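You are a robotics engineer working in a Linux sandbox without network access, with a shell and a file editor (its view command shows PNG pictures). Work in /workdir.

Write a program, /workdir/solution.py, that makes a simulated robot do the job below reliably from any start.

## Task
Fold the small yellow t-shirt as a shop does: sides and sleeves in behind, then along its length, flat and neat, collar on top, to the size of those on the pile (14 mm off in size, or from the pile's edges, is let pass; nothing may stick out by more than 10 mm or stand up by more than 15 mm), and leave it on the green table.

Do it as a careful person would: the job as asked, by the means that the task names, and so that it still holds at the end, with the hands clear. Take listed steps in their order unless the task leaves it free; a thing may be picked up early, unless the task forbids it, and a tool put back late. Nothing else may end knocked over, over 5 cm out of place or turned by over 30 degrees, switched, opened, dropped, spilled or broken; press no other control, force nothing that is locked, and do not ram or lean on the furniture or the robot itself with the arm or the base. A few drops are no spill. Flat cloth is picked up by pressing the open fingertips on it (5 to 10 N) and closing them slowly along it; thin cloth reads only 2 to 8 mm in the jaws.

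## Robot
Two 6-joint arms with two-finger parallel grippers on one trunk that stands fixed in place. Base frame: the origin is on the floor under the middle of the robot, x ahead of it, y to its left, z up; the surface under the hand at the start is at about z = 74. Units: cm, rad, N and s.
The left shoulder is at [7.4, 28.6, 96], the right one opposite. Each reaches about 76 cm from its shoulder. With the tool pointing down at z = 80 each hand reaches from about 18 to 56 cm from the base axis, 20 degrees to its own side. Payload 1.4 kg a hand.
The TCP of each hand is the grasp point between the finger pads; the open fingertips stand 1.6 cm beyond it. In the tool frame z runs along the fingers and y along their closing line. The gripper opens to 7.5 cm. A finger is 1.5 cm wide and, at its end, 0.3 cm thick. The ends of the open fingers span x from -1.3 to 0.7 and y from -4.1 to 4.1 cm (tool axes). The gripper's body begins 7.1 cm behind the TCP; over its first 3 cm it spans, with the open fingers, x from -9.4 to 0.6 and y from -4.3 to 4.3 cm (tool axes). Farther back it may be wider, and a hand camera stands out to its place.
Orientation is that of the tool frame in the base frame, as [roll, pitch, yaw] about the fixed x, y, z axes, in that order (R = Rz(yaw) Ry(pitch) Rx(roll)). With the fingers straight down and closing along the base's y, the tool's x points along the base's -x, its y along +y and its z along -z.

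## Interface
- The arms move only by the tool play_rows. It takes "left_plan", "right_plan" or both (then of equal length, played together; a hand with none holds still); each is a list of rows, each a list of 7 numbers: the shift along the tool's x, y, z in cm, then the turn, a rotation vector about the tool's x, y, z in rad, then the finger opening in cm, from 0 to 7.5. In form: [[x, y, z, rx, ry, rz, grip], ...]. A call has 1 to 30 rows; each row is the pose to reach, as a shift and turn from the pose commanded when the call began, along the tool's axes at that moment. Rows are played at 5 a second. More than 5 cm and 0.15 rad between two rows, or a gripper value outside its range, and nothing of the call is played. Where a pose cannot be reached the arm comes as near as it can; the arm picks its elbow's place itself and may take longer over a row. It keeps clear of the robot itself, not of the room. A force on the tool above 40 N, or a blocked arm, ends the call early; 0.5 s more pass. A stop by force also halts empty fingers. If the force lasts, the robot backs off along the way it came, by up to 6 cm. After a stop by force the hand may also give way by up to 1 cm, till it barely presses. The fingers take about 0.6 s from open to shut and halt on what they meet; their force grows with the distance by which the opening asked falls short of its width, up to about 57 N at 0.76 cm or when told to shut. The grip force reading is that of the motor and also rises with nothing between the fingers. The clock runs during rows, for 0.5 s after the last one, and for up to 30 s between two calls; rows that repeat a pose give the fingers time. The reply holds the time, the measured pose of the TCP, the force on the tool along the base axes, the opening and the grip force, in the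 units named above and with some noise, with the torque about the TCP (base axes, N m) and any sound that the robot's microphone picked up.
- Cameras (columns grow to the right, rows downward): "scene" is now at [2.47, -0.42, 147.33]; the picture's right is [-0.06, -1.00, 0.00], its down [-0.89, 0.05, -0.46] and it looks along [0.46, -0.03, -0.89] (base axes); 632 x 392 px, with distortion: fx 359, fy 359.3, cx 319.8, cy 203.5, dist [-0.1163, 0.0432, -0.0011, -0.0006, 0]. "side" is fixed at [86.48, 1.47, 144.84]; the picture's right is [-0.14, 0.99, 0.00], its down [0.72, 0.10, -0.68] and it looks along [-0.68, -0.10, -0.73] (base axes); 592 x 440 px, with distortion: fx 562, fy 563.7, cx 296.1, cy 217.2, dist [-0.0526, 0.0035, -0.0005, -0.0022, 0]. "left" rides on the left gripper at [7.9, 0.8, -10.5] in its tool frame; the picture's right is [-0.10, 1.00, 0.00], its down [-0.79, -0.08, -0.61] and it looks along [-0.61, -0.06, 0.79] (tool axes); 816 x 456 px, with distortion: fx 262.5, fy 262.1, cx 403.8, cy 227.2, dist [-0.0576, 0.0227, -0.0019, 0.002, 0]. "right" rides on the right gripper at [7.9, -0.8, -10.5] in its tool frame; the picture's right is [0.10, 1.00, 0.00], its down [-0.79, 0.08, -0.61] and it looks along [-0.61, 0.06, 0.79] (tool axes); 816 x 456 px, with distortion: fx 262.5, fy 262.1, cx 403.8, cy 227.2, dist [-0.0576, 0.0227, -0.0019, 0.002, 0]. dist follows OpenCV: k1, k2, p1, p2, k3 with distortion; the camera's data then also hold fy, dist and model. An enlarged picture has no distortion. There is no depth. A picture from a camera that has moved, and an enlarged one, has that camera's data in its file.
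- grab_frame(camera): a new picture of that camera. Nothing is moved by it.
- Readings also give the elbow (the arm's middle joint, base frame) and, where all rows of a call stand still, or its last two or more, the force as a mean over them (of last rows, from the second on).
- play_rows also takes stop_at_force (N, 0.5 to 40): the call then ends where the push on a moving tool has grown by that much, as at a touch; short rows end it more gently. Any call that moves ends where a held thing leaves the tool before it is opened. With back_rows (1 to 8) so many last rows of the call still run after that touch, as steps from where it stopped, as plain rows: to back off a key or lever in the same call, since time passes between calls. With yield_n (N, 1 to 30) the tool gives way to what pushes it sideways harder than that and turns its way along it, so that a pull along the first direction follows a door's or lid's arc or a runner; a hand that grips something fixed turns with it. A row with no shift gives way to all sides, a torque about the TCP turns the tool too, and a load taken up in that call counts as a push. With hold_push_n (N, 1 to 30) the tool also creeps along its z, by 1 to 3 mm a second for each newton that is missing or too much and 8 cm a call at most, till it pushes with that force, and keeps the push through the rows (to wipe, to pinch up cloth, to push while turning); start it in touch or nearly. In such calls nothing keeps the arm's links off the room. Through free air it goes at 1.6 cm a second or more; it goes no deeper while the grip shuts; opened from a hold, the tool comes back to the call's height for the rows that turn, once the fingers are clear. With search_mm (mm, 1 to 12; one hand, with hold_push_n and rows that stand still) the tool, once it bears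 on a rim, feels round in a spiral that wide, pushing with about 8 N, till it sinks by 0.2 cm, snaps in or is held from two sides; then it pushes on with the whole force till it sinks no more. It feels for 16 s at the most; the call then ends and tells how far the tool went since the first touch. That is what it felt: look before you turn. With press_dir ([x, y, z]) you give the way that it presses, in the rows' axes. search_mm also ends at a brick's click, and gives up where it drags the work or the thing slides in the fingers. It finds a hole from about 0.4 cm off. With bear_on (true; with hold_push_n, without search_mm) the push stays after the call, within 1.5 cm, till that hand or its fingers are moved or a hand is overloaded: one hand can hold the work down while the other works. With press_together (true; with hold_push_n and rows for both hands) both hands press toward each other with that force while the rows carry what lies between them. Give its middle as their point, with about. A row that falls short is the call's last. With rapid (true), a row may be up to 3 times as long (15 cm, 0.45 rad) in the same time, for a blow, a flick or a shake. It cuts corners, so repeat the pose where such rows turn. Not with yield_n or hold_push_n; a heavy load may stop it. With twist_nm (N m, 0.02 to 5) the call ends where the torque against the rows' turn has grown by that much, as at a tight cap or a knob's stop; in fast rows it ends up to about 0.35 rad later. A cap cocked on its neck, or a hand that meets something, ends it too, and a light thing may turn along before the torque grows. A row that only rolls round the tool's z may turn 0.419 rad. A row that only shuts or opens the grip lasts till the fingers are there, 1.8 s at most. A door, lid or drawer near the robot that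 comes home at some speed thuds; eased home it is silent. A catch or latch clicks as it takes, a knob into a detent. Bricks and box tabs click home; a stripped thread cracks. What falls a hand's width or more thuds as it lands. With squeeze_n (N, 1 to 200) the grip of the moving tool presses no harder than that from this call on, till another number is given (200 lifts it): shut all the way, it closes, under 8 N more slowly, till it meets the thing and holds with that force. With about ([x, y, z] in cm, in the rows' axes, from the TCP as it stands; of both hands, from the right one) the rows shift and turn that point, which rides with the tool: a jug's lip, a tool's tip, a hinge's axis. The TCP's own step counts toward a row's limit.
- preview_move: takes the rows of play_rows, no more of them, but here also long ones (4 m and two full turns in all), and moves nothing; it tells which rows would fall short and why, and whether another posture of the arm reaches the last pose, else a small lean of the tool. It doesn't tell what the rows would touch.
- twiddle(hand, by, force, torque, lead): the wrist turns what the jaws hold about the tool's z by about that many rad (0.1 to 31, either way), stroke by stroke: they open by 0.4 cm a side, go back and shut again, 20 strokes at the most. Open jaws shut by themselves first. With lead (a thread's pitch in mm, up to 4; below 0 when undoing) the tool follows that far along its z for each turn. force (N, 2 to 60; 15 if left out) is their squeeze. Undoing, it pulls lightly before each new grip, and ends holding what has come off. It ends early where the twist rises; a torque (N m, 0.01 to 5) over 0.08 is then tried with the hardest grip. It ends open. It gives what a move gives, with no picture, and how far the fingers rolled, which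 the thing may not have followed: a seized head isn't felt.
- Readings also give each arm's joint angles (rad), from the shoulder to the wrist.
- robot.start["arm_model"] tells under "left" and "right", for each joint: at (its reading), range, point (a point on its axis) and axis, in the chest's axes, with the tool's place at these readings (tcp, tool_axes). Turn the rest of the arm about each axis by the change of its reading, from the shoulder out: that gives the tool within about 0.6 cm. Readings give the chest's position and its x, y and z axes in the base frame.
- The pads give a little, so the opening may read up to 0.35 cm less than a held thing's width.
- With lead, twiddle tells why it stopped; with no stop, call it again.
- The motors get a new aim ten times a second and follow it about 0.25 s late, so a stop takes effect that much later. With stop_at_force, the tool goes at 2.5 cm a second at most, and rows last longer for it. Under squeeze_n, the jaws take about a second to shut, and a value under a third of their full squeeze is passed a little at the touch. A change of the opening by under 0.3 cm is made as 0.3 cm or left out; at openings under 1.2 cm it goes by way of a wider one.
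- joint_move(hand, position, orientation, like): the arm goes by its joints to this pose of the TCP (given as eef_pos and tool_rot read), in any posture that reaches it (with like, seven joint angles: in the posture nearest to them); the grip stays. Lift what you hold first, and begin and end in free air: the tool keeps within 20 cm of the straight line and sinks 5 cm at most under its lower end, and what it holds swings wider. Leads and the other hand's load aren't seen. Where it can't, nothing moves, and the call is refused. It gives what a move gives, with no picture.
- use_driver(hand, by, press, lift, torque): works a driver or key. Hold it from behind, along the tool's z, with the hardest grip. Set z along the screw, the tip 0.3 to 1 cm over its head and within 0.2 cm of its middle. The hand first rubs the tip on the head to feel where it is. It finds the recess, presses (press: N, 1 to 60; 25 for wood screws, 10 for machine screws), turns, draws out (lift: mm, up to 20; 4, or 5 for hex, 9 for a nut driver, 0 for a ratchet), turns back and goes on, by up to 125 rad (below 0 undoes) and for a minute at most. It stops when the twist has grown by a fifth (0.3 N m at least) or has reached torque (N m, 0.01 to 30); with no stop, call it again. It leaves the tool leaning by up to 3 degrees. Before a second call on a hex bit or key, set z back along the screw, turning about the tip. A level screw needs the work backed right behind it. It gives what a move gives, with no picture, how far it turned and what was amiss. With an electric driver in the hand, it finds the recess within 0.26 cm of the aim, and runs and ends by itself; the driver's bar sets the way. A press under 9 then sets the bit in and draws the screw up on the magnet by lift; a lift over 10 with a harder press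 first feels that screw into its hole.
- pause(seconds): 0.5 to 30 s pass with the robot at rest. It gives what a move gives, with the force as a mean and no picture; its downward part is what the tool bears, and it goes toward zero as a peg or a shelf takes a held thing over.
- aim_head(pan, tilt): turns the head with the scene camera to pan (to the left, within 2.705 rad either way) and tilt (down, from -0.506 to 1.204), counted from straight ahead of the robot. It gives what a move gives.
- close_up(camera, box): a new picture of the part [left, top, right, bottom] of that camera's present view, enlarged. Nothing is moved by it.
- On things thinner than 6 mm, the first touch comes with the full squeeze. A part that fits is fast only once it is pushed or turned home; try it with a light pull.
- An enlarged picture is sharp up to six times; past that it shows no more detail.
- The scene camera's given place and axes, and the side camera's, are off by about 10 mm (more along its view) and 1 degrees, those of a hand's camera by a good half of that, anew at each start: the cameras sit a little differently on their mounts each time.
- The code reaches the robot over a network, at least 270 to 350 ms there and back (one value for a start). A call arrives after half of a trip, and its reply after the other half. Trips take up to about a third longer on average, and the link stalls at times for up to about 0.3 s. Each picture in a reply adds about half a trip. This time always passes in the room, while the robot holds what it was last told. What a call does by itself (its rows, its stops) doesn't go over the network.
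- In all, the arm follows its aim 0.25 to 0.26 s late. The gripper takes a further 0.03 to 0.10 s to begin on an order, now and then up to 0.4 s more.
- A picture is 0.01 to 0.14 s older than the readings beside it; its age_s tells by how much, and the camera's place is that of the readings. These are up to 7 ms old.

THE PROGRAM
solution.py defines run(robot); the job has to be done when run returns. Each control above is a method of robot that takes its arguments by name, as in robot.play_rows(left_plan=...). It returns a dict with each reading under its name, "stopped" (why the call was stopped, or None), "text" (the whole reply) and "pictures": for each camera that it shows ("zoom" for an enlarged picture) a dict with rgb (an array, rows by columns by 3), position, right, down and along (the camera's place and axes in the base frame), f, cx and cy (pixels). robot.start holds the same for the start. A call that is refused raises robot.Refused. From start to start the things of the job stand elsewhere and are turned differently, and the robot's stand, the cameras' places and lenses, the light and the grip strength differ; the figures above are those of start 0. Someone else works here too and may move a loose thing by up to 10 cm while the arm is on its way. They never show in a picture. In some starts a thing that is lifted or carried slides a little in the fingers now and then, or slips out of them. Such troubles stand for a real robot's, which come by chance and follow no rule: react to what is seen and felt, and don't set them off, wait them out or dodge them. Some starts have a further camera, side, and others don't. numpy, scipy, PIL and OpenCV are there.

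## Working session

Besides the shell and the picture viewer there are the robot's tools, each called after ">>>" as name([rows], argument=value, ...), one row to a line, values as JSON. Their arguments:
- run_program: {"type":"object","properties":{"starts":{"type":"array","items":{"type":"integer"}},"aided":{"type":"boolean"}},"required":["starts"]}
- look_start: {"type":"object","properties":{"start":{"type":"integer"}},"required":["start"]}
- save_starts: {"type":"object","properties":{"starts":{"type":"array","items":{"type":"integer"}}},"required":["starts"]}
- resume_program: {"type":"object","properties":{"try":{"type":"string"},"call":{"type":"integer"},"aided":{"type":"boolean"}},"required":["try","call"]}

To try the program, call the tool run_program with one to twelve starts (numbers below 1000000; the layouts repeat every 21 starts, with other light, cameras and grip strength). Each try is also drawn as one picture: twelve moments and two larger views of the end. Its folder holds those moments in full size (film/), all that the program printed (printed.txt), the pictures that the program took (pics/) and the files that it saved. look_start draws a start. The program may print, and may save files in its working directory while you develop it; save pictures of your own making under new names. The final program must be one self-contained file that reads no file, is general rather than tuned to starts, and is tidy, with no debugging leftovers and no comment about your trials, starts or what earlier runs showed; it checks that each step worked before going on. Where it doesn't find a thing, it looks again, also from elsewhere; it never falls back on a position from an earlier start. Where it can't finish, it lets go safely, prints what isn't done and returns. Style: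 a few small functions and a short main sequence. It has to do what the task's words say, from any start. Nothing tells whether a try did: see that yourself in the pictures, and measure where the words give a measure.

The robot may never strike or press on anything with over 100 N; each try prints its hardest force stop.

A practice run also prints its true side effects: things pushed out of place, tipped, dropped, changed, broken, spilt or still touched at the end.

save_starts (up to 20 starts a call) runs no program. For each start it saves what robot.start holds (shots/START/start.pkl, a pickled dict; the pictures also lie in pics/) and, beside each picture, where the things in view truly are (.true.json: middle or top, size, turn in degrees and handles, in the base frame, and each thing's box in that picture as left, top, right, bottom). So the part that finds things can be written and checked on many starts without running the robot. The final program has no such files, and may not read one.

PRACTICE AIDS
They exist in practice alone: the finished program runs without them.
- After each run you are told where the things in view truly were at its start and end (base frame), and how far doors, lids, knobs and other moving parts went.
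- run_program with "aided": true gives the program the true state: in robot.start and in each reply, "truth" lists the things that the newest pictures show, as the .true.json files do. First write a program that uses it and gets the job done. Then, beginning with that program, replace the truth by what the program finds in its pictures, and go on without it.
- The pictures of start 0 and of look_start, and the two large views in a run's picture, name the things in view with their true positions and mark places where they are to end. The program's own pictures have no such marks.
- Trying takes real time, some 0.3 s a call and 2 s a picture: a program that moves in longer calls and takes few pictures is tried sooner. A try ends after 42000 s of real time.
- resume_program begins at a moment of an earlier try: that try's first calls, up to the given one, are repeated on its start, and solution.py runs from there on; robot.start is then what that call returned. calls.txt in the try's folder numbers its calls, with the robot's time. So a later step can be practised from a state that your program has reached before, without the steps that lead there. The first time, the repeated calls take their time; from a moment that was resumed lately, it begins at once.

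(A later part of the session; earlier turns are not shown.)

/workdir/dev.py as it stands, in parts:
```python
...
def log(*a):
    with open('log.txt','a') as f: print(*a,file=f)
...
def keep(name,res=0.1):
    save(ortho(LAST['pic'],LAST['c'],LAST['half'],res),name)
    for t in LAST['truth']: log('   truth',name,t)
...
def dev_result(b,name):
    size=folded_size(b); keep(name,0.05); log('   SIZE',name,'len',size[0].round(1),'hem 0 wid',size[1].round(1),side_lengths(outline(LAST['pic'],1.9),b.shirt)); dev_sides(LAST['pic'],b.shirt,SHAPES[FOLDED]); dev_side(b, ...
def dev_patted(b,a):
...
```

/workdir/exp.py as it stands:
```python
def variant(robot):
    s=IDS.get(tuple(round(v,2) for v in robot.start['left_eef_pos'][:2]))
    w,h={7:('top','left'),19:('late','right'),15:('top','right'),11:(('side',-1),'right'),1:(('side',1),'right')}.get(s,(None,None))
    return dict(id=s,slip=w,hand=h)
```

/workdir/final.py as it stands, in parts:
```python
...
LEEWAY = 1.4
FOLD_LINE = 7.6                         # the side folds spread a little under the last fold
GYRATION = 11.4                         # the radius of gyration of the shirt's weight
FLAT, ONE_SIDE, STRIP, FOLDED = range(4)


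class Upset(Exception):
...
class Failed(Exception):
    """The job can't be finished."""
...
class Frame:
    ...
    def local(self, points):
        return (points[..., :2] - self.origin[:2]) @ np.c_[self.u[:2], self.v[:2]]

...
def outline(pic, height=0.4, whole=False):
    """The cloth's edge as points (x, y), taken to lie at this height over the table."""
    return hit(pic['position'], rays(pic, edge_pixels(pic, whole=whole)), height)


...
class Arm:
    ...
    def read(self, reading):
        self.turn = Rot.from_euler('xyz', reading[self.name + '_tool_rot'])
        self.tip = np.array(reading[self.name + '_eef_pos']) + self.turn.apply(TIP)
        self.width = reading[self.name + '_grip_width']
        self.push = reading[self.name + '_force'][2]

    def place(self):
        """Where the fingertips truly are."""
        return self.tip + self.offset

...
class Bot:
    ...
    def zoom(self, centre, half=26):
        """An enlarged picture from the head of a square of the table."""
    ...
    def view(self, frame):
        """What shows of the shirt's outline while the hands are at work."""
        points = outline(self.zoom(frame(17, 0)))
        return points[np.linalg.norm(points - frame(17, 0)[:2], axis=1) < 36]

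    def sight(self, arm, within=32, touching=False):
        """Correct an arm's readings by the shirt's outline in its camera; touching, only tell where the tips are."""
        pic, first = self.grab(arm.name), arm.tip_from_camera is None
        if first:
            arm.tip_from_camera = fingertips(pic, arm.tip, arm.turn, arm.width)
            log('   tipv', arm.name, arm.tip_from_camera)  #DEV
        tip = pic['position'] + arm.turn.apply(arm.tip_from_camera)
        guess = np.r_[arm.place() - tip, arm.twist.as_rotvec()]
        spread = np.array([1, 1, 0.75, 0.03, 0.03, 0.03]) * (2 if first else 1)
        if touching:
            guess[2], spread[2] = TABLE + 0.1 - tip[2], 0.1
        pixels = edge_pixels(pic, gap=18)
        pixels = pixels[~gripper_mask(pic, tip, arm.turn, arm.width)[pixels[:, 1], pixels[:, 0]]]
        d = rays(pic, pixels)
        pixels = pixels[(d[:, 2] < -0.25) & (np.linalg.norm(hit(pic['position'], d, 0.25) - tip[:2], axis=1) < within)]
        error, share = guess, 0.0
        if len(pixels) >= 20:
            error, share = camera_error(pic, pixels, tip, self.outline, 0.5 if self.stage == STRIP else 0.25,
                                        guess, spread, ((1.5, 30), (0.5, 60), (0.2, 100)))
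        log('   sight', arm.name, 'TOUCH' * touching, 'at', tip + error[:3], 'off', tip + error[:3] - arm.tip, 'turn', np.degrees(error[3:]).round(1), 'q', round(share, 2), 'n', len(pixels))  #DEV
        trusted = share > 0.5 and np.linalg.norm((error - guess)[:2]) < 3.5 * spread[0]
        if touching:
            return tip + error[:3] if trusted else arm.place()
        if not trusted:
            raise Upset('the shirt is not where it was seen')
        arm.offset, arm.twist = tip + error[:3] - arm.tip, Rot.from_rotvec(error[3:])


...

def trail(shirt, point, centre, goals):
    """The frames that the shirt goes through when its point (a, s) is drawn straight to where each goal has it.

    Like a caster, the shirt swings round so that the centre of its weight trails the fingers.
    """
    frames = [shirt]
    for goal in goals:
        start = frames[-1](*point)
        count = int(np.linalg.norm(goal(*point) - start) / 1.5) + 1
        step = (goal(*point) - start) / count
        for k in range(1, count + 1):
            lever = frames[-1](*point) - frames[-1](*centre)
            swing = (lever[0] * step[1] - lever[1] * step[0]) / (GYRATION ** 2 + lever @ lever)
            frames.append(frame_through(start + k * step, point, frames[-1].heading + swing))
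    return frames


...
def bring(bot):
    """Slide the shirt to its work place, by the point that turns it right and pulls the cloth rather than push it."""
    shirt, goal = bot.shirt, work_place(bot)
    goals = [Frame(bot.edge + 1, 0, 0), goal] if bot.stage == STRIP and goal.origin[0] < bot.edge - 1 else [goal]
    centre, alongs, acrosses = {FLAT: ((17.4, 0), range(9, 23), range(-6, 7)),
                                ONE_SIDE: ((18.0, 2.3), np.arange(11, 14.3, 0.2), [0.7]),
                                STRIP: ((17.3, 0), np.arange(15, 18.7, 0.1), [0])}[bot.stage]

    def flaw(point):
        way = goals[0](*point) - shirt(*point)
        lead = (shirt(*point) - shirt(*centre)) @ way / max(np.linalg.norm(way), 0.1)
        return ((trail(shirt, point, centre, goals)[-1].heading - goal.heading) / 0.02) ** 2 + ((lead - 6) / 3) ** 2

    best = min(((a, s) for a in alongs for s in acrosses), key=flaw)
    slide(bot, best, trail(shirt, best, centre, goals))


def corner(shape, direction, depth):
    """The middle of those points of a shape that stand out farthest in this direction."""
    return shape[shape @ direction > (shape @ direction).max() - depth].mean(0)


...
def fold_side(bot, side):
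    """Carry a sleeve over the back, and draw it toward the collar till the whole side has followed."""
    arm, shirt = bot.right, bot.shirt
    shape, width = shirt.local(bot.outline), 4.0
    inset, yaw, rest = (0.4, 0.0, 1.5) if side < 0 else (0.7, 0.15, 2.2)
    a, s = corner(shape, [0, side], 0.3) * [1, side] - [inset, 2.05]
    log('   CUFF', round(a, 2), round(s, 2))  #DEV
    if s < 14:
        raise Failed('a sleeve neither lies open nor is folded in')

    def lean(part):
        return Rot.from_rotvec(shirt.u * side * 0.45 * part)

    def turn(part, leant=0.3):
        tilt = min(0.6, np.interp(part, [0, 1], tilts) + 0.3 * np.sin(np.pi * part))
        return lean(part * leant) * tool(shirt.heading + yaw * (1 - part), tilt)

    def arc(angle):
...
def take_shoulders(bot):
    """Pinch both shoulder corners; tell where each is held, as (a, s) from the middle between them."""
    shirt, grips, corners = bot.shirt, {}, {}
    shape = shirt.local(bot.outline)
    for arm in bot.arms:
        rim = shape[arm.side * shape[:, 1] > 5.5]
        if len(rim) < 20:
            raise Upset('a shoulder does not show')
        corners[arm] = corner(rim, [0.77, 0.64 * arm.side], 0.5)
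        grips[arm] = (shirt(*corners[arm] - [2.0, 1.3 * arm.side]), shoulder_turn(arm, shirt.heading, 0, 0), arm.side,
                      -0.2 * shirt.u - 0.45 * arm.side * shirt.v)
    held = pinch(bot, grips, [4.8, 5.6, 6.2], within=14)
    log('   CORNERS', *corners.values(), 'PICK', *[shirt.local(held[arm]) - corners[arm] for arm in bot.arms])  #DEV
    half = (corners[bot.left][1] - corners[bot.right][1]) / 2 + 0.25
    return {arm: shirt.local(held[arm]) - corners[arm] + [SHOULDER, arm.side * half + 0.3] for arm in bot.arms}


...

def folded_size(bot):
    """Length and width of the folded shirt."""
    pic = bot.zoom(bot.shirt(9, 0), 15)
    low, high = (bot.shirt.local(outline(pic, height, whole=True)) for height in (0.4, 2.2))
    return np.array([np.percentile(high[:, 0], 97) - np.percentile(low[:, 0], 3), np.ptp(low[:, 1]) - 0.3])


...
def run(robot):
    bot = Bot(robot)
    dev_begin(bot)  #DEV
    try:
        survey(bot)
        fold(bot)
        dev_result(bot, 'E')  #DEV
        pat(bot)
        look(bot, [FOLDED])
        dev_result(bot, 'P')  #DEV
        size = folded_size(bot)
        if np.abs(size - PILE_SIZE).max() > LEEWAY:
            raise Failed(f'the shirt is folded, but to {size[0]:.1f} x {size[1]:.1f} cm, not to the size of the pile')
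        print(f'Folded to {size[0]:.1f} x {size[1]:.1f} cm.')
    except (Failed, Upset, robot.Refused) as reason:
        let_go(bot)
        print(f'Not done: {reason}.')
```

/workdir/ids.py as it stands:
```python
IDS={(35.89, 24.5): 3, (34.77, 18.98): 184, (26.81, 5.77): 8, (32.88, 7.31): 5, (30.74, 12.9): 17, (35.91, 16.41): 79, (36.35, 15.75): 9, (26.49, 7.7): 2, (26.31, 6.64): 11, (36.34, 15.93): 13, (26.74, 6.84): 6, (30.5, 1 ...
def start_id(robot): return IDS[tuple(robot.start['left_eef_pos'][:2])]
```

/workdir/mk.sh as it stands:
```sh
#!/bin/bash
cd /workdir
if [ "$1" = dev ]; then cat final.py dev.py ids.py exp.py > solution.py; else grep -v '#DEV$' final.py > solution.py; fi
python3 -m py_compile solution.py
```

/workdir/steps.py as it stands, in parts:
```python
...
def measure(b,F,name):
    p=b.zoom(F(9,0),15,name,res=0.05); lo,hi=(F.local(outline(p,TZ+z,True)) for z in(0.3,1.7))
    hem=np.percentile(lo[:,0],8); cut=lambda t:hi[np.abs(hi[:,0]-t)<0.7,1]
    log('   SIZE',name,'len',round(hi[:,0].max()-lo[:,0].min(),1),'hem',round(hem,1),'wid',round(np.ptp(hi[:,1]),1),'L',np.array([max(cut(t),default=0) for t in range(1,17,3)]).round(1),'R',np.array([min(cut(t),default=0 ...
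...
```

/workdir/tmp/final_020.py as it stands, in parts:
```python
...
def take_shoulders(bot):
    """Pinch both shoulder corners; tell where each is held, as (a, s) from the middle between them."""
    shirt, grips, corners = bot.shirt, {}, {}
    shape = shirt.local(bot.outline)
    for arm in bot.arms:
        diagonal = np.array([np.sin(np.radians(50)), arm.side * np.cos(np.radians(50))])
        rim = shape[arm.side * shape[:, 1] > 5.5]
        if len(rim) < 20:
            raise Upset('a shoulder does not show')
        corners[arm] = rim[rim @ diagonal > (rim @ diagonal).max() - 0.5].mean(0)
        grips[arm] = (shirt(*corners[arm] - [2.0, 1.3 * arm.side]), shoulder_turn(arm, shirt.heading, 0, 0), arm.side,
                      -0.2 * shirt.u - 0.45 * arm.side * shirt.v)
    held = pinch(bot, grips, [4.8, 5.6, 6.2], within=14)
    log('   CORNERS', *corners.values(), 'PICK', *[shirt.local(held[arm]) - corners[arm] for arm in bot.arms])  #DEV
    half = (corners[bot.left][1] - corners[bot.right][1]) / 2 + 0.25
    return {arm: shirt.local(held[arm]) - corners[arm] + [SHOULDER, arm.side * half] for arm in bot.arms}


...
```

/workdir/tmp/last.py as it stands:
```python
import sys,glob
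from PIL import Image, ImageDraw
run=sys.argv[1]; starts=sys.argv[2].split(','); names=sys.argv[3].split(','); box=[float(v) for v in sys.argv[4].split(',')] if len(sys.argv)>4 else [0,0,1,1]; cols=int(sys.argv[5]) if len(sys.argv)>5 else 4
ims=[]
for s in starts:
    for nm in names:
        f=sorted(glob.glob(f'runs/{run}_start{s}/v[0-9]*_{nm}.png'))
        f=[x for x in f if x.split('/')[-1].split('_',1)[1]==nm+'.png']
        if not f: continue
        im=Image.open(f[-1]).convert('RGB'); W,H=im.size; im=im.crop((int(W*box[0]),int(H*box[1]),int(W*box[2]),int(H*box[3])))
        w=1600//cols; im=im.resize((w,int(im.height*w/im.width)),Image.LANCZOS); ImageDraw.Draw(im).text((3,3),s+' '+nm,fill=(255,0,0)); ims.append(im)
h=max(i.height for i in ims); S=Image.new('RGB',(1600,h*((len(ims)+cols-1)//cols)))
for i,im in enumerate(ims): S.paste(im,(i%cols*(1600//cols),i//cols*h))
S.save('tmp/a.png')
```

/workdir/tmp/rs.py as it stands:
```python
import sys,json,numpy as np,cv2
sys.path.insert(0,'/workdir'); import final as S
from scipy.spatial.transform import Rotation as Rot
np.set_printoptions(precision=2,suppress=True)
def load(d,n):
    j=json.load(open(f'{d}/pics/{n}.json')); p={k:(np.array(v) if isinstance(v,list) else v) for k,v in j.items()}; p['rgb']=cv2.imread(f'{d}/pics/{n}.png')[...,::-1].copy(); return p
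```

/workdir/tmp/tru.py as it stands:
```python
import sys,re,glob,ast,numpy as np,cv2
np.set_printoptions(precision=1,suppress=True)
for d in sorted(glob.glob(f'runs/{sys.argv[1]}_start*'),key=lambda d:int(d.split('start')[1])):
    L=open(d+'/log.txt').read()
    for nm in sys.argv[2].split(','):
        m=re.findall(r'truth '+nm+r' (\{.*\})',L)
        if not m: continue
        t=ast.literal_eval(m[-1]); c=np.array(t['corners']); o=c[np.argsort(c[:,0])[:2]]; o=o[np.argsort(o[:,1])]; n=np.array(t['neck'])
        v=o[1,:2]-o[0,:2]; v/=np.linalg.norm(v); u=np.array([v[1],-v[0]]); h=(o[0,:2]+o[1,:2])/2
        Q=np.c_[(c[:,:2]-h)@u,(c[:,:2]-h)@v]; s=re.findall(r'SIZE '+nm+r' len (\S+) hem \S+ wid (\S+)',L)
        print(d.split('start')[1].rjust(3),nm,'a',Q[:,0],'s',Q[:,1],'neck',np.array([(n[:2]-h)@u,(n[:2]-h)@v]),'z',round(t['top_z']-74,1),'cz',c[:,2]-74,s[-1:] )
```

View /workdir/tmp/a.png

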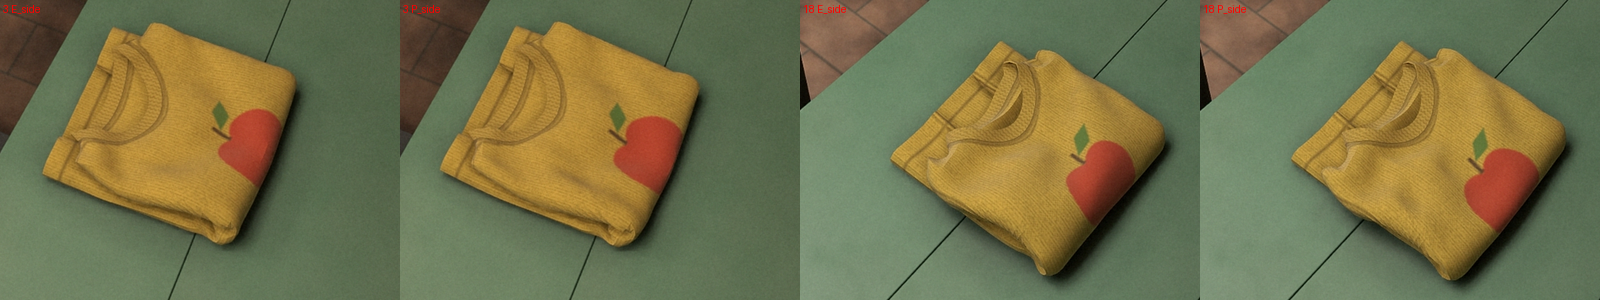

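```bash
cd /workdir; python3 - <<'E'
s=open('final.py').read()
def rep(a,b):
    global s
    assert s.count(a)==1,(s.count(a),a)
    s=s.replace(a,b)
rep("FOLD_LINE = 7.6 ","FOLD_LINE = 7.35")
rep("""GYRATION = 11.4                         # the radius of gyration of the shirt's weight
FLAT, ONE_SIDE, STRIP, FOLDED = range(4)
""","""FLAT, ONE_SIDE, STRIP, FOLDED = range(4)
WEIGHT = {FLAT: ((17.4, 0), 11.4), ONE_SIDE: ((18.0, 2.3), 11.4), STRIP: ((17.3, 0), 9.6)}  # centre, radius of gyration
""")
rep("def trail(shirt, point, centre, goals):","def trail(shirt, point, centre, radius, goals):")
rep("(GYRATION ** 2 + lever @ lever)","(radius ** 2 + lever @ lever)")
rep("""    centre, alongs, acrosses = {FLAT: ((17.4, 0), range(9, 23), range(-6, 7)),
                                ONE_SIDE: ((18.0, 2.3), np.arange(11, 14.3, 0.2), [0.7]),
                                STRIP: ((17.3, 0), np.arange(15, 18.7, 0.1), [0])}[bot.stage]
""","""    centre, radius = WEIGHT[bot.stage]
    alongs, acrosses = {FLAT: (range(9, 23), range(-6, 7)), ONE_SIDE: (np.arange(11, 14.3, 0.2), [0.7]),
                        STRIP: (np.arange(15, 18.7, 0.1), [0])}[bot.stage]
""")
rep("""        return ((trail(shirt, point, centre, goals)[-1].heading - goal.heading) / 0.02) ** 2 + ((lead - 6) / 3) ** 2
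""","""        askew = trail(shirt, point, centre, radius, goals)[-1].heading - goal.heading
        return (askew / 0.02) ** 2 + ((lead - 6) / 3) ** 2
""")
rep("trail(shirt, best, centre, goals))","trail(shirt, best, centre, radius, goals))")
rep("arm.side * half + 0.3]","arm.side * half]")
rep("""    def sight(self, arm""","""    def unmoved(self):
        \"\"\"Whether the head still sees the shirt where it last did.\"\"\"
        points = self.view(self.shirt)
        return len(points) > 50 and (cKDTree(self.outline).query(points)[0] < 1).mean() > 0.7

    def sight(self, arm""")
rep("""        trusted = share > 0.5 and np.linalg.norm((error - guess)[:2]) < 3.5 * spread[0]
        if touching:
            return tip + error[:3] if trusted else arm.place()
        if not trusted:
""","""        near = np.linalg.norm((error - guess)[:2]) < 3 * spread[0]
        if touching:
            return tip + error[:3] if share > 0.5 and near else arm.place()
        if share < 0.5 or not (near or self.unmoved()):
""")
rep("""    a, s = corner(shape, [0, side], 0.3) * [1, side] - [inset, 2.05]
    log('   CUFF', round(a, 2), round(s, 2))  #DEV
    if s < 14:
        raise Failed('a sleeve neither lies open nor is folded in')
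""","""    sleeve = shape[(np.abs(shape[:, 0] - 26) < 3) & (side * shape[:, 1] > 11)]
    if len(sleeve) < 10:
        raise Failed('a sleeve neither lies open nor is folded in')
    a, s = corner(sleeve, [0, side], 0.3) * [1, side] - [inset, 2.05]
    log('   CUFF', round(a, 2), round(s, 2))  #DEV
""")
rep("""def folded_size(bot):
    \"\"\"Length and width of the folded shirt.\"\"\"
    pic = bot.zoom(bot.shirt(9, 0), 15)
    low, high = (bot.shirt.local(outline(pic, height, whole=True)) for height in (0.4, 2.2))
    return np.array([np.percentile(high[:, 0], 97) - np.percentile(low[:, 0], 3), np.ptp(low[:, 1]) - 0.3])
""","""def measure(bot):
    \"\"\"The folded shirt's length and width, and the share of its bounding rectangle that it fills.\"\"\"
    pic = bot.zoom(bot.shirt(9, 0), 15)
    low, high = (bot.shirt.local(outline(pic, height, whole=True)) for height in (0.4, 2.2))
    size = np.array([np.percentile(high[:, 0], 97) - np.percentile(low[:, 0], 3), np.ptp(low[:, 1]) - 0.3])
    return size, cv2.contourArea(cv2.convexHull(low.astype(np.float32))) / np.ptp(low, axis=0).prod()
""")
rep("""        size = folded_size(bot)
""","""        size, fill = measure(bot)
        if fill < 0.85:
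            raise Failed('the shirt is folded, but not square and neat')
""")
open('final.py','w').write(s)
d=open('dev.py').read()
d=d.replace("size=folded_size(b); keep(name,0.05); log('   SIZE',name,'len',size[0].round(1),'hem 0 wid',size[1].round(1),","size,fill=measure(b); keep(name,0.05); log('   SIZE',name,'len',size[0].round(1),'hem 0 wid',size[1].round(1),'fill',round(fill,3),")
open('dev.py','w').write(d)
open('exp.py','w').write("""def variant(robot):
    s=IDS.get(tuple(round(v,2) for v in robot.start['left_eef_pos'][:2]))
    w,h={11:(('side',-1),'right'),1:(('side',1),'right')}.get(s,(None,None))
    return dict(id=s,slip=w,hand=h)
""")
E
grep -n "FOLD_LINE =" final.py; cat > tmp/t_fill.py <<'E'
exec(open('tmp/rs.py').read())
import glob
for d in sorted(glob.glob('runs/021_start*')):
    z=sorted(glob.glob(d+'/pics/*zoom.png'))
    L=open(d+'/log.txt').read()
    if 'SIZE P' not in L: continue
    for f in z[::-1]:
        p=load(d,f.split('/')[-1][:-4])
        if p['position'][0]<20: break
    low=S.outline(p,0.4,whole=True).astype(np.float32); r=cv2.minAreaRect(low)
    print(d,np.array(r[1]),round(cv2.contourArea(cv2.convexHull(low))/np.prod(r[1]),3))
E
python3 tmp/t_fill.py; ./mk.sh dev && timeout 500 python3 tmp/mock.py | tail -3; cp final.py tmp/final_022.py
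```

```text
30:FOLD_LINE = 7.35                        # the side folds spread a little under the last fold
runs/021_start10 [17.36 18.71] 0.956
runs/021_start13 [17.86 18.09] 0.955
runs/021_start14 [18.33 17.91] 0.942
runs/021_start15 [18.86 17.3 ] 0.956
runs/021_start16 [16.63 18.17] 0.965
runs/021_start18 [17.64 17.69] 0.935
runs/021_start3 [18.71 17.48] 0.964
runs/021_start6 [18.   16.89] 0.966
runs/021_start7 [18.8  17.35] 0.863
Folded to 16.8 x 15.8 cm.
187.2
```

```bash
cd /workdir; sed -i 's/if fill < 0.85:/if fill < 0.9:/' final.py; ./mk.sh dev; cp final.py tmp/final_022.py
```

```text
(no output)
```

>>> run_program(starts=[1008,1010,1012,1013,1016,1017,1020,1023,1025,1027,11,1], aided=true)

```text
start 1008: the program ran to its end; ended at 205 s after 136 calls; force stops 0; side effects: none; picture: runs/022_start1008/film.png
truly, at the start (base frame, cm): small yellow t-shirt middle [52.1, -21.9, 74.2], its own corners (two of the hem, then the upper outer ends) [[35.4, -37.2, 74.2], [32.5, -10.4, 74.5], [58.6, -0.2, 74.3], [63.0, -41.7, 74.3]], the middle of its top edge [68.1, -20.2, 74.2], 100% lying open
truly, at the end (base frame, cm): green table top [64.0, -30.0, 74.0], turned -90.0 degrees; small yellow t-shirt middle [45.1, 0.1, 75.2], its own corners (two of the hem, then the upper outer ends) [[35.1, -4.0, 74.7], [36.7, 7.0, 74.7], [44.8, -2.7, 74.8], [43.9, 3.3, 75.2]], the middle of its top edge [37.7, -0.3, 74.6], 29% lying open; folded teal t-shirt middle [41.4, -57.4, 77.0], turned -83.0 degrees; folded white t-shirt middle [42.6, -57.6, 75.0], turned -85.0 degrees
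Folded to 17.4 x 16.3 cm.

start 1010: the program ran to its end; ended at 190 s after 126 calls; force stops 0; side effects: none; picture: runs/022_start1010/film.png
truly, at the start (base frame, cm): green table top [59.0, -30.0, 74.0], turned -90.0 degrees; small yellow t-shirt middle [49.4, -19.2, 74.2], its own corners (two of the hem, then the upper outer ends) [[28.6, -28.0, 74.2], [34.9, -1.8, 74.5], [62.9, -0.9, 74.3], [53.1, -41.6, 74.3]], the middle of its top edge [65.1, -23.0, 74.2], 100% lying open; folded teal t-shirt middle [40.6, -57.6, 77.0], turned -125.0 degrees
truly, at the end (base frame, cm): green table top [59.0, -30.0, 74.0], turned -90.0 degrees; small yellow t-shirt middle [44.5, -2.5, 75.2], its own corners (two of the hem, then the upper outer ends) [[34.3, -7.1, 74.7], [35.3, 3.8, 74.6], [47.3, -3.6, 74.5], [43.8, 1.4, 75.8]], the middle of its top edge [37.6, -3.1, 74.8], 28% lying open; folded teal t-shirt middle [40.6, -57.6, 77.0], turned -125.0 degrees; folded white t-shirt middle [40.7, -58.4, 75.0], turned -127.0 degrees
Folded to 17.5 x 15.9 cm.

start 1012: the program ran to its end; ended at 232 s after 142 calls; force stops 0; side effects: none; picture: runs/022_start1012/film.png
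truly, at the start (base frame, cm): green table top [64.0, -30.0, 74.0], turned -90.0 degrees; small yellow t-shirt middle [49.0, -21.6, 74.2], its own corners (two of the hem, then the upper outer ends) [[32.2, -36.8, 74.2], [29.5, -10.1, 74.5], [55.5, 0.1, 74.3], [59.8, -41.5, 74.3]], the middle of its top edge [65.0, -19.9, 74.2], 100% lying open
truly, at the end (base frame, cm): green table top [64.0, -30.0, 74.0], turned -90.0 degrees; small yellow t-shirt middle [43.3, -2.1, 75.2], its own corners (two of the hem, then the upper outer ends) [[33.2, -5.6, 74.8], [35.1, 4.4, 74.6], [44.1, -4.5, 74.5], [42.7, 1.7, 75.4]], the middle of its top edge [35.5, -2.0, 74.6], 29% lying open; folded teal t-shirt middle [46.0, -59.9, 77.0], turned -71.0 degrees; folded white t-shirt middle [47.1, -59.9, 75.0], turned -74.0 degrees
Looking again: the cloth slipped from the fingers.
Folded to 17.0 x 16.4 cm.

start 1013: the program ran to its end; ended at 210 s after 126 calls; force stops 0; side effects: none; picture: runs/022_start1013/film.png
truly, at the start (base frame, cm): green table top [69.0, -30.0, 74.0], turned -90.0 degrees; small yellow t-shirt middle [57.2, -22.2, 74.2], its own corners (two of the hem, then the upper outer ends) [[40.0, -37.0, 74.2], [38.0, -10.1, 74.5], [64.3, -0.7, 74.3], [67.5, -42.4, 74.3]], the middle of its top edge [73.2, -21.0, 74.2], 100% lying open
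truly, at the end (base frame, cm): green table top [69.0, -30.0, 74.0], turned -90.0 degrees; small yellow t-shirt middle [45.0, 0.5, 75.2], its own corners (two of the hem, then the upper outer ends) [[34.8, -1.9, 75.1], [34.8, 3.3, 74.7], [46.6, -3.9, 74.8], [45.0, 6.1, 75.7]], the middle of its top edge [37.9, 1.1, 75.3], 28% lying open; folded teal t-shirt middle [49.2, -58.6, 77.0], turned -105.0 degrees; folded white t-shirt middle [49.7, -60.4, 75.0], turned -107.0 degrees
Folded to 17.8 x 15.2 cm.

start 1016: the program ran to its end; ended at 187 s after 124 calls; force stops 0; side effects: none; picture: runs/022_start1016/film.png
truly, at the start (base frame, cm): green table top [59.0, -30.0, 74.0], turned -90.0 degrees; small yellow t-shirt middle [47.7, -20.6, 74.2], its own corners (two of the hem, then the upper outer ends) [[27.5, -30.9, 74.2], [31.8, -4.4, 74.5], [59.7, -1.3, 74.3], [53.0, -42.6, 74.3]], the middle of its top edge [63.5, -23.1, 74.2], 100% lying open; folded teal t-shirt middle [39.5, -60.0, 77.0], turned -57.0 degrees; folded white t-shirt middle [40.5, -60.1, 75.0], turned -60.0 degrees
truly, at the end (base frame, cm): green table top [59.0, -30.0, 74.0], turned -90.0 degrees; small yellow t-shirt middle [47.0, -1.5, 75.2], its own corners (two of the hem, then the upper outer ends) [[37.1, -7.5, 74.7], [37.0, 4.2, 74.9], [49.2, -1.8, 74.5], [46.1, 2.5, 76.1]], the middle of its top edge [39.9, -2.8, 74.6], 29% lying open; folded teal t-shirt middle [39.5, -60.0, 77.0], turned -57.0 degrees; folded white t-shirt middle [40.5, -60.1, 75.0], turned -60.0 degrees
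Folded to 17.9 x 16.6 cm.

start 1017: the program ran to its end; ended at 211 s after 134 calls; force stops 0; side effects: none; picture: runs/022_start1017/film.png
truly, at the start (base frame, cm): green table top [64.0, -25.0, 74.0], turned -90.0 degrees; small yellow t-shirt middle [52.7, -15.9, 74.2], its own corners (two of the hem, then the upper outer ends) [[34.5, -29.4, 74.2], [34.4, -2.5, 74.5], [61.4, 5.0, 74.3], [61.5, -36.8, 74.3]], the middle of its top edge [68.7, -15.8, 74.2], 100% lying open; folded teal t-shirt middle [46.3, -55.8, 77.0], turned -54.0 degrees; folded white t-shirt middle [47.3, -56.1, 75.0], turned -57.0 degrees
truly, at the end (base frame, cm): green table top [64.0, -25.0, 74.0], turned -90.0 degrees; small yellow t-shirt middle [44.8, -0.1, 75.2], its own corners (two of the hem, then the upper outer ends) [[34.9, -5.1, 74.7], [35.9, 6.5, 74.7], [45.6, -1.5, 74.5], [43.1, 3.0, 75.5]], the middle of its top edge [37.3, 0.0, 74.6], 30% lying open; folded teal t-shirt middle [46.3, -55.8, 77.0], turned -54.0 degrees; folded white t-shirt middle [47.3, -56.1, 75.0], turned -57.0 degrees
Folded to 17.2 x 17.0 cm.

start 1020: the program ran to its end; ended at 211 s after 136 calls; force stops 0; side effects: none; picture: runs/022_start1020/film.png
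truly, at the start (base frame, cm): green table top [64.0, -20.0, 74.0], turned -90.0 degrees; small yellow t-shirt middle [53.0, -6.7, 74.2], its own corners (two of the hem, then the upper outer ends) [[34.2, -19.5, 74.2], [35.3, 7.4, 74.5], [62.5, 13.8, 74.3], [60.9, -27.9, 74.3]], the middle of its top edge [69.0, -7.3, 74.2], 100% lying open
truly, at the end (base frame, cm): green table top [64.0, -20.0, 74.0], turned -90.0 degrees; small yellow t-shirt middle [43.6, -1.6, 75.2], its own corners (two of the hem, then the upper outer ends) [[34.0, -6.8, 75.3], [34.4, 4.1, 74.7], [45.9, -1.3, 74.4], [41.6, 1.0, 75.9]], the middle of its top edge [36.0, -1.4, 74.6], 30% lying open; folded teal t-shirt middle [54.3, -49.9, 77.0], turned -56.0 degrees; folded white t-shirt middle [55.3, -50.1, 75.0], turned -59.0 degrees
Folded to 16.8 x 17.1 cm.

start 1023: the program ran to its end; ended at 209 s after 135 calls; force stops 0; side effects: none; picture: runs/022_start1023/film.png
truly, at the start (base frame, cm): green table top [59.0, -20.0, 74.0], turned -90.0 degrees; small yellow t-shirt middle [45.2, -10.2, 74.2], its own corners (two of the hem, then the upper outer ends) [[28.9, -25.9, 74.2], [25.4, 0.8, 74.5], [51.1, 11.7, 74.3], [56.6, -29.7, 74.3]], the middle of its top edge [61.1, -8.1, 74.2], 100% lying open; folded teal t-shirt middle [38.4, -41.5, 77.0], turned -92.0 degrees; folded white t-shirt middle [39.2, -42.6, 75.0], turned -94.0 degrees
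truly, at the end (base frame, cm): green table top [59.0, -20.0, 74.0], turned -90.0 degrees; small yellow t-shirt middle [45.2, -2.2, 75.2], its own corners (two of the hem, then the upper outer ends) [[34.9, -6.8, 74.7], [35.8, 4.9, 74.7], [44.9, -6.4, 75.2], [44.1, 1.7, 75.4]], the middle of its top edge [38.1, -3.0, 75.6], 30% lying open; folded teal t-shirt middle [38.4, -41.5, 77.0], turned -92.0 degrees; folded white t-shirt middle [39.2, -42.6, 75.0], turned -94.0 degrees
Folded to 18.2 x 16.7 cm.

start 1025: the program ran to its end; ended at 211 s after 138 calls; force stops 0; side effects: none; picture: runs/022_start1025/film.png
truly, at the start (base frame, cm): green table top [64.0, -20.0, 74.0], turned -90.0 degrees; small yellow t-shirt middle [56.2, -8.6, 74.2], its own corners (two of the hem, then the upper outer ends) [[37.4, -21.3, 74.2], [38.6, 5.6, 74.5], [65.8, 11.9, 74.3], [64.0, -29.9, 74.3]], the middle of its top edge [72.2, -9.3, 74.2], 100% lying open
truly, at the end (base frame, cm): green table top [64.0, -20.0, 74.0], turned -90.0 degrees; small yellow t-shirt middle [47.7, -5.1, 75.2], its own corners (two of the hem, then the upper outer ends) [[37.4, -6.9, 74.8], [38.7, 1.2, 74.7], [49.3, -6.3, 74.5], [46.7, -0.8, 75.8]], the middle of its top edge [40.5, -5.5, 74.6], 28% lying open; folded teal t-shirt middle [42.1, -50.4, 77.0], turned -87.0 degrees; folded white t-shirt middle [43.1, -51.1, 75.0], turned -90.0 degrees
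Folded to 17.5 x 16.1 cm.

start 1027: the program ran to its end; ended at 193 s after 128 calls; force stops 0; side effects: none; picture: runs/022_start1027/film.png
truly, at the start (base frame, cm): green table top [59.0, -20.0, 74.0], turned -90.0 degrees; small yellow t-shirt middle [46.1, -10.9, 74.2], its own corners (two of the hem, then the upper outer ends) [[27.8, -24.3, 74.2], [27.9, 2.6, 74.5], [54.9, 10.0, 74.3], [54.8, -31.8, 74.3]], the middle of its top edge [62.1, -11.0, 74.2], 100% lying open; folded teal t-shirt middle [45.8, -46.3, 77.0], turned -70.0 degrees; folded white t-shirt middle [46.9, -46.2, 75.0], turned -73.0 degrees
truly, at the end (base frame, cm): green table top [59.0, -20.0, 74.0], turned -90.0 degrees; small yellow t-shirt middle [47.1, -1.7, 75.2], its own corners (two of the hem, then the upper outer ends) [[37.7, -7.6, 74.7], [37.2, 1.7, 74.7], [48.0, -1.7, 74.5], [45.6, 1.4, 75.3]], the middle of its top edge [40.0, -2.5, 74.7], 29% lying open; folded teal t-shirt middle [45.8, -46.3, 77.0], turned -70.0 degrees; folded white t-shirt middle [46.9, -46.2, 75.0], turned -73.0 degrees
Folded to 17.6 x 17.0 cm.

start 11: the program ran to its end; ended at 252 s after 162 calls; force stops 0; side effects: none; picture: runs/022_start11/film.png
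truly, at the start (base frame, cm): green table top [69.0, -30.0, 74.0], turned -90.0 degrees; small yellow t-shirt middle [55.9, -21.4, 74.2], its own corners (two of the hem, then the upper outer ends) [[40.6, -38.1, 74.2], [35.5, -11.7, 74.5], [60.6, 0.8, 74.3], [68.5, -40.3, 74.3]], the middle of its top edge [71.7, -18.4, 74.2], 100% lying open; folded teal t-shirt middle [47.9, -51.8, 77.0], turned -85.0 degrees; folded white t-shirt middle [49.1, -52.3, 75.0], turned -87.0 degrees
truly, at the end (base frame, cm): green table top [69.0, -30.0, 74.0], turned -90.0 degrees; small yellow t-shirt middle [46.4, -1.7, 75.2], its own corners (two of the hem, then the upper outer ends) [[38.5, -6.1, 74.9], [35.7, 0.7, 75.0], [48.4, -1.5, 74.5], [48.1, -3.2, 75.7]], the middle of its top edge [39.1, -0.7, 74.6], 32% lying open; folded teal t-shirt middle [47.9, -51.8, 77.0], turned -85.0 degrees; folded white t-shirt middle [49.1, -52.3, 75.0], turned -87.0 degrees
Looking again: the cloth slipped from the fingers.
Not done: the shirt is folded, but to 17.5 x 17.9 cm, not to the size of the pile.

start 1: the program ran to its end; ended at 234 s after 151 calls; force stops 0; side effects: none; picture: runs/022_start1/film.png
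truly, at the start (base frame, cm): green table top [59.0, -30.0, 74.0], turned -90.0 degrees; small yellow t-shirt middle [46.5, -22.3, 74.2], its own corners (two of the hem, then the upper outer ends) [[30.6, -38.5, 74.2], [26.4, -11.9, 74.5], [51.8, -0.3, 74.3], [58.4, -41.6, 74.3]], the middle of its top edge [62.3, -19.8, 74.2], 100% lying open
truly, at the end (base frame, cm): green table top [59.0, -30.0, 74.0], turned -90.0 degrees; small yellow t-shirt middle [43.8, -1.3, 75.1], its own corners (two of the hem, then the upper outer ends) [[32.3, -5.8, 74.7], [36.2, 12.2, 75.1], [44.7, 5.5, 74.5], [45.2, 0.3, 74.5]], the middle of its top edge [38.4, -2.0, 75.2], 40% lying open; folded teal t-shirt middle [48.2, -60.0, 77.0], turned -94.0 degrees; folded white t-shirt middle [49.0, -61.3, 75.0], turned -96.0 degrees
Looking again: the cloth slipped from the fingers.
Not done: the shirt is folded, but to 18.1 x 21.8 cm, not to the size of the pile.
```

```bash
cd /workdir; python3 tmp/tru.py 022 E,P; python3 tmp/last.py 022 1008,1010,1012,1013,1016,1017,1020,1023,1025,1027,11,1 P 0,0,1,1 6
```

```text
  1 E a [ 0.   0.  17.5 15.9] s [ 10.2 -10.2  -9.6  10.8] neck [ 5.7 -2.6] z 4.2 cz [1.1 1.1 1.9 0.6] [('17.9', '20.9')]
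  1 P a [ 0.  0. 18. 16.] s [ 10.4 -10.4  -9.5  10.9] neck [ 5.2 -3. ] z 3.0 cz [1.1 0.8 1.7 0.7] [('18.1', '21.8')]
 11 E a [17.3 -0.   0.  15.9] s [ 6.8  7.8 -7.8 -9.2] neck [3.8 1.8] z 5.1 cz [0.9 0.2 0.2 1.6] [('17.5', '17.6')]
 11 P a [17.3 -0.   0.  16.2] s [ 6.7  7.8 -7.8 -9.4] neck [2.9 2.3] z 3.1 cz [1.1 0.2 0.2 1.3] [('17.5', '18.0')]
1008 E a [-0.   0.  16.4 16.5] s [ 7.7 -7.7 -7.4  7.9] neck [ 2.4 -1.5] z 3.9 cz [0.7 1.2 2.2 0.9] [('17.5', '16.2')]
1008 P a [ 0.  -0.  16.8 16.5] s [ 7.8 -7.8 -7.5  7.7] neck [ 2.3 -1.7] z 3.2 cz [0.6 1.2 1.8 1.1] [('17.4', '16.3')]
1010 E a [-0.  -0.  17.1 17.5] s [ 7.4 -7.4 -7.6  6.9] neck [ 3.2 -0.9] z 3.2 cz [1.2 1.2 1.  1.5] [('17.5', '15.5')]
1010 P a [ 0.  -0.  17.6 17.3] s [ 7.4 -7.4 -7.3  7.2] neck [ 3.3 -1.1] z 3.0 cz [1.2 1.2 0.9 1.6] [('17.6', '15.9')]
1012 E a [ 0.  -0.  16.8 15.8] s [ 7.7 -7.7 -7.2  7.2] neck [ 1.7 -0.6] z 4.3 cz [1.2 0.9 1.9 3.2] [('17.1', '15.8')]
1012 P a [-0.  -0.  16.9 16.5] s [ 7.9 -7.9 -7.1  7.5] neck [ 1.7 -0.8] z 3.2 cz [1.2 0.6 1.6 1.5] [('17.0', '16.4')]
1013 E a [17.5  0.   0.  17.7] s [ 7.3  7.2 -7.2 -7. ] neck [3.5 1. ] z 3.9 cz [1.  0.3 0.2 1.3] [('17.7', '15.0')]
1013 P a [17.6  0.   0.  17.8] s [ 7.2  7.2 -7.2 -7. ] neck [3.3 0.9] z 3.0 cz [1.  0.3 0.2 1.1] [('17.8', '15.1')]
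1016 E a [16.5 -0.   0.  17.1] s [ 7.8  8.  -8.  -7.5] neck [ 3.  -1.1] z 3.6 cz [2.2 1.3 1.1 1.8] [('18.0', '16.4')]
1016 P a [16.7 -0.  -0.  17.4] s [ 7.9  8.1 -8.1 -7.4] neck [ 2.9 -1.3] z 3.2 cz [2.1 1.3 1.1 1.4] [('17.9', '16.6')]
1017 E a [-0.  -0.  16.7 16. ] s [ 7.9 -7.9 -7.4  8. ] neck [ 2.  -0.6] z 4.0 cz [0.4 1.1 2.2 2.6] [('17.1', '16.7')]
1017 P a [ 0.  -0.  17.  16.5] s [ 7.9 -7.9 -7.5  7.7] neck [ 2.1 -0.7] z 3.1 cz [0.4 1.1 1.8 2.3] [('17.2', '17.0')]
1020 E a [15.9  0.   0.  16. ] s [ 8.2  8.4 -8.4 -7. ] neck [1.8 0.7] z 4.5 cz [1.5 0.6 1.1 0.7] [('16.9', '16.9')]
1020 P a [16.2  0.   0.  16.3] s [ 8.   8.5 -8.5 -7. ] neck [1.7 0.5] z 3.2 cz [1.5 0.5 1.1 1.3] [('16.8', '17.1')]
1023 E a [-0.   0.  17.  17.3] s [ 7.9 -7.9 -7.4  7.1] neck [ 3.3 -1.5] z 3.9 cz [1.  1.  2.2 2. ] [('18.0', '16.3')]
1023 P a [ 0.   0.  17.4 17.1] s [ 7.9 -7.9 -7.2  7.1] neck [ 3.2 -1.8] z 3.7 cz [1.  0.9 1.9 1.9] [('18.2', '16.7')]
1025 E a [ 0.   0.  16.9 17. ] s [ 7.3 -7.3 -7.4  7.1] neck [ 2.8 -1.1] z 3.6 cz [0.2 0.2 2.1 2. ] [('17.4', '16.0')]
1025 P a [-0.   0.  17.1 16.9] s [ 7.3 -7.3 -7.3  7.1] neck [ 2.8 -1.1] z 3.1 cz [0.2 0.2 2.1 0.7] [('17.5', '16.1')]
1027 E a [16.9  0.   0.  17. ] s [ 7.6  7.6 -7.6 -6.9] neck [ 3.1 -0.2] z 3.8 cz [2.1 0.2 1.  0.4] [('17.3', '16.8')]
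1027 P a [17.2 -0.   0.  17. ] s [ 7.4  7.6 -7.6 -7. ] neck [ 2.7 -0.3] z 3.1 cz [2.  0.2 1.  0.4] [('17.6', '16.9')]
```

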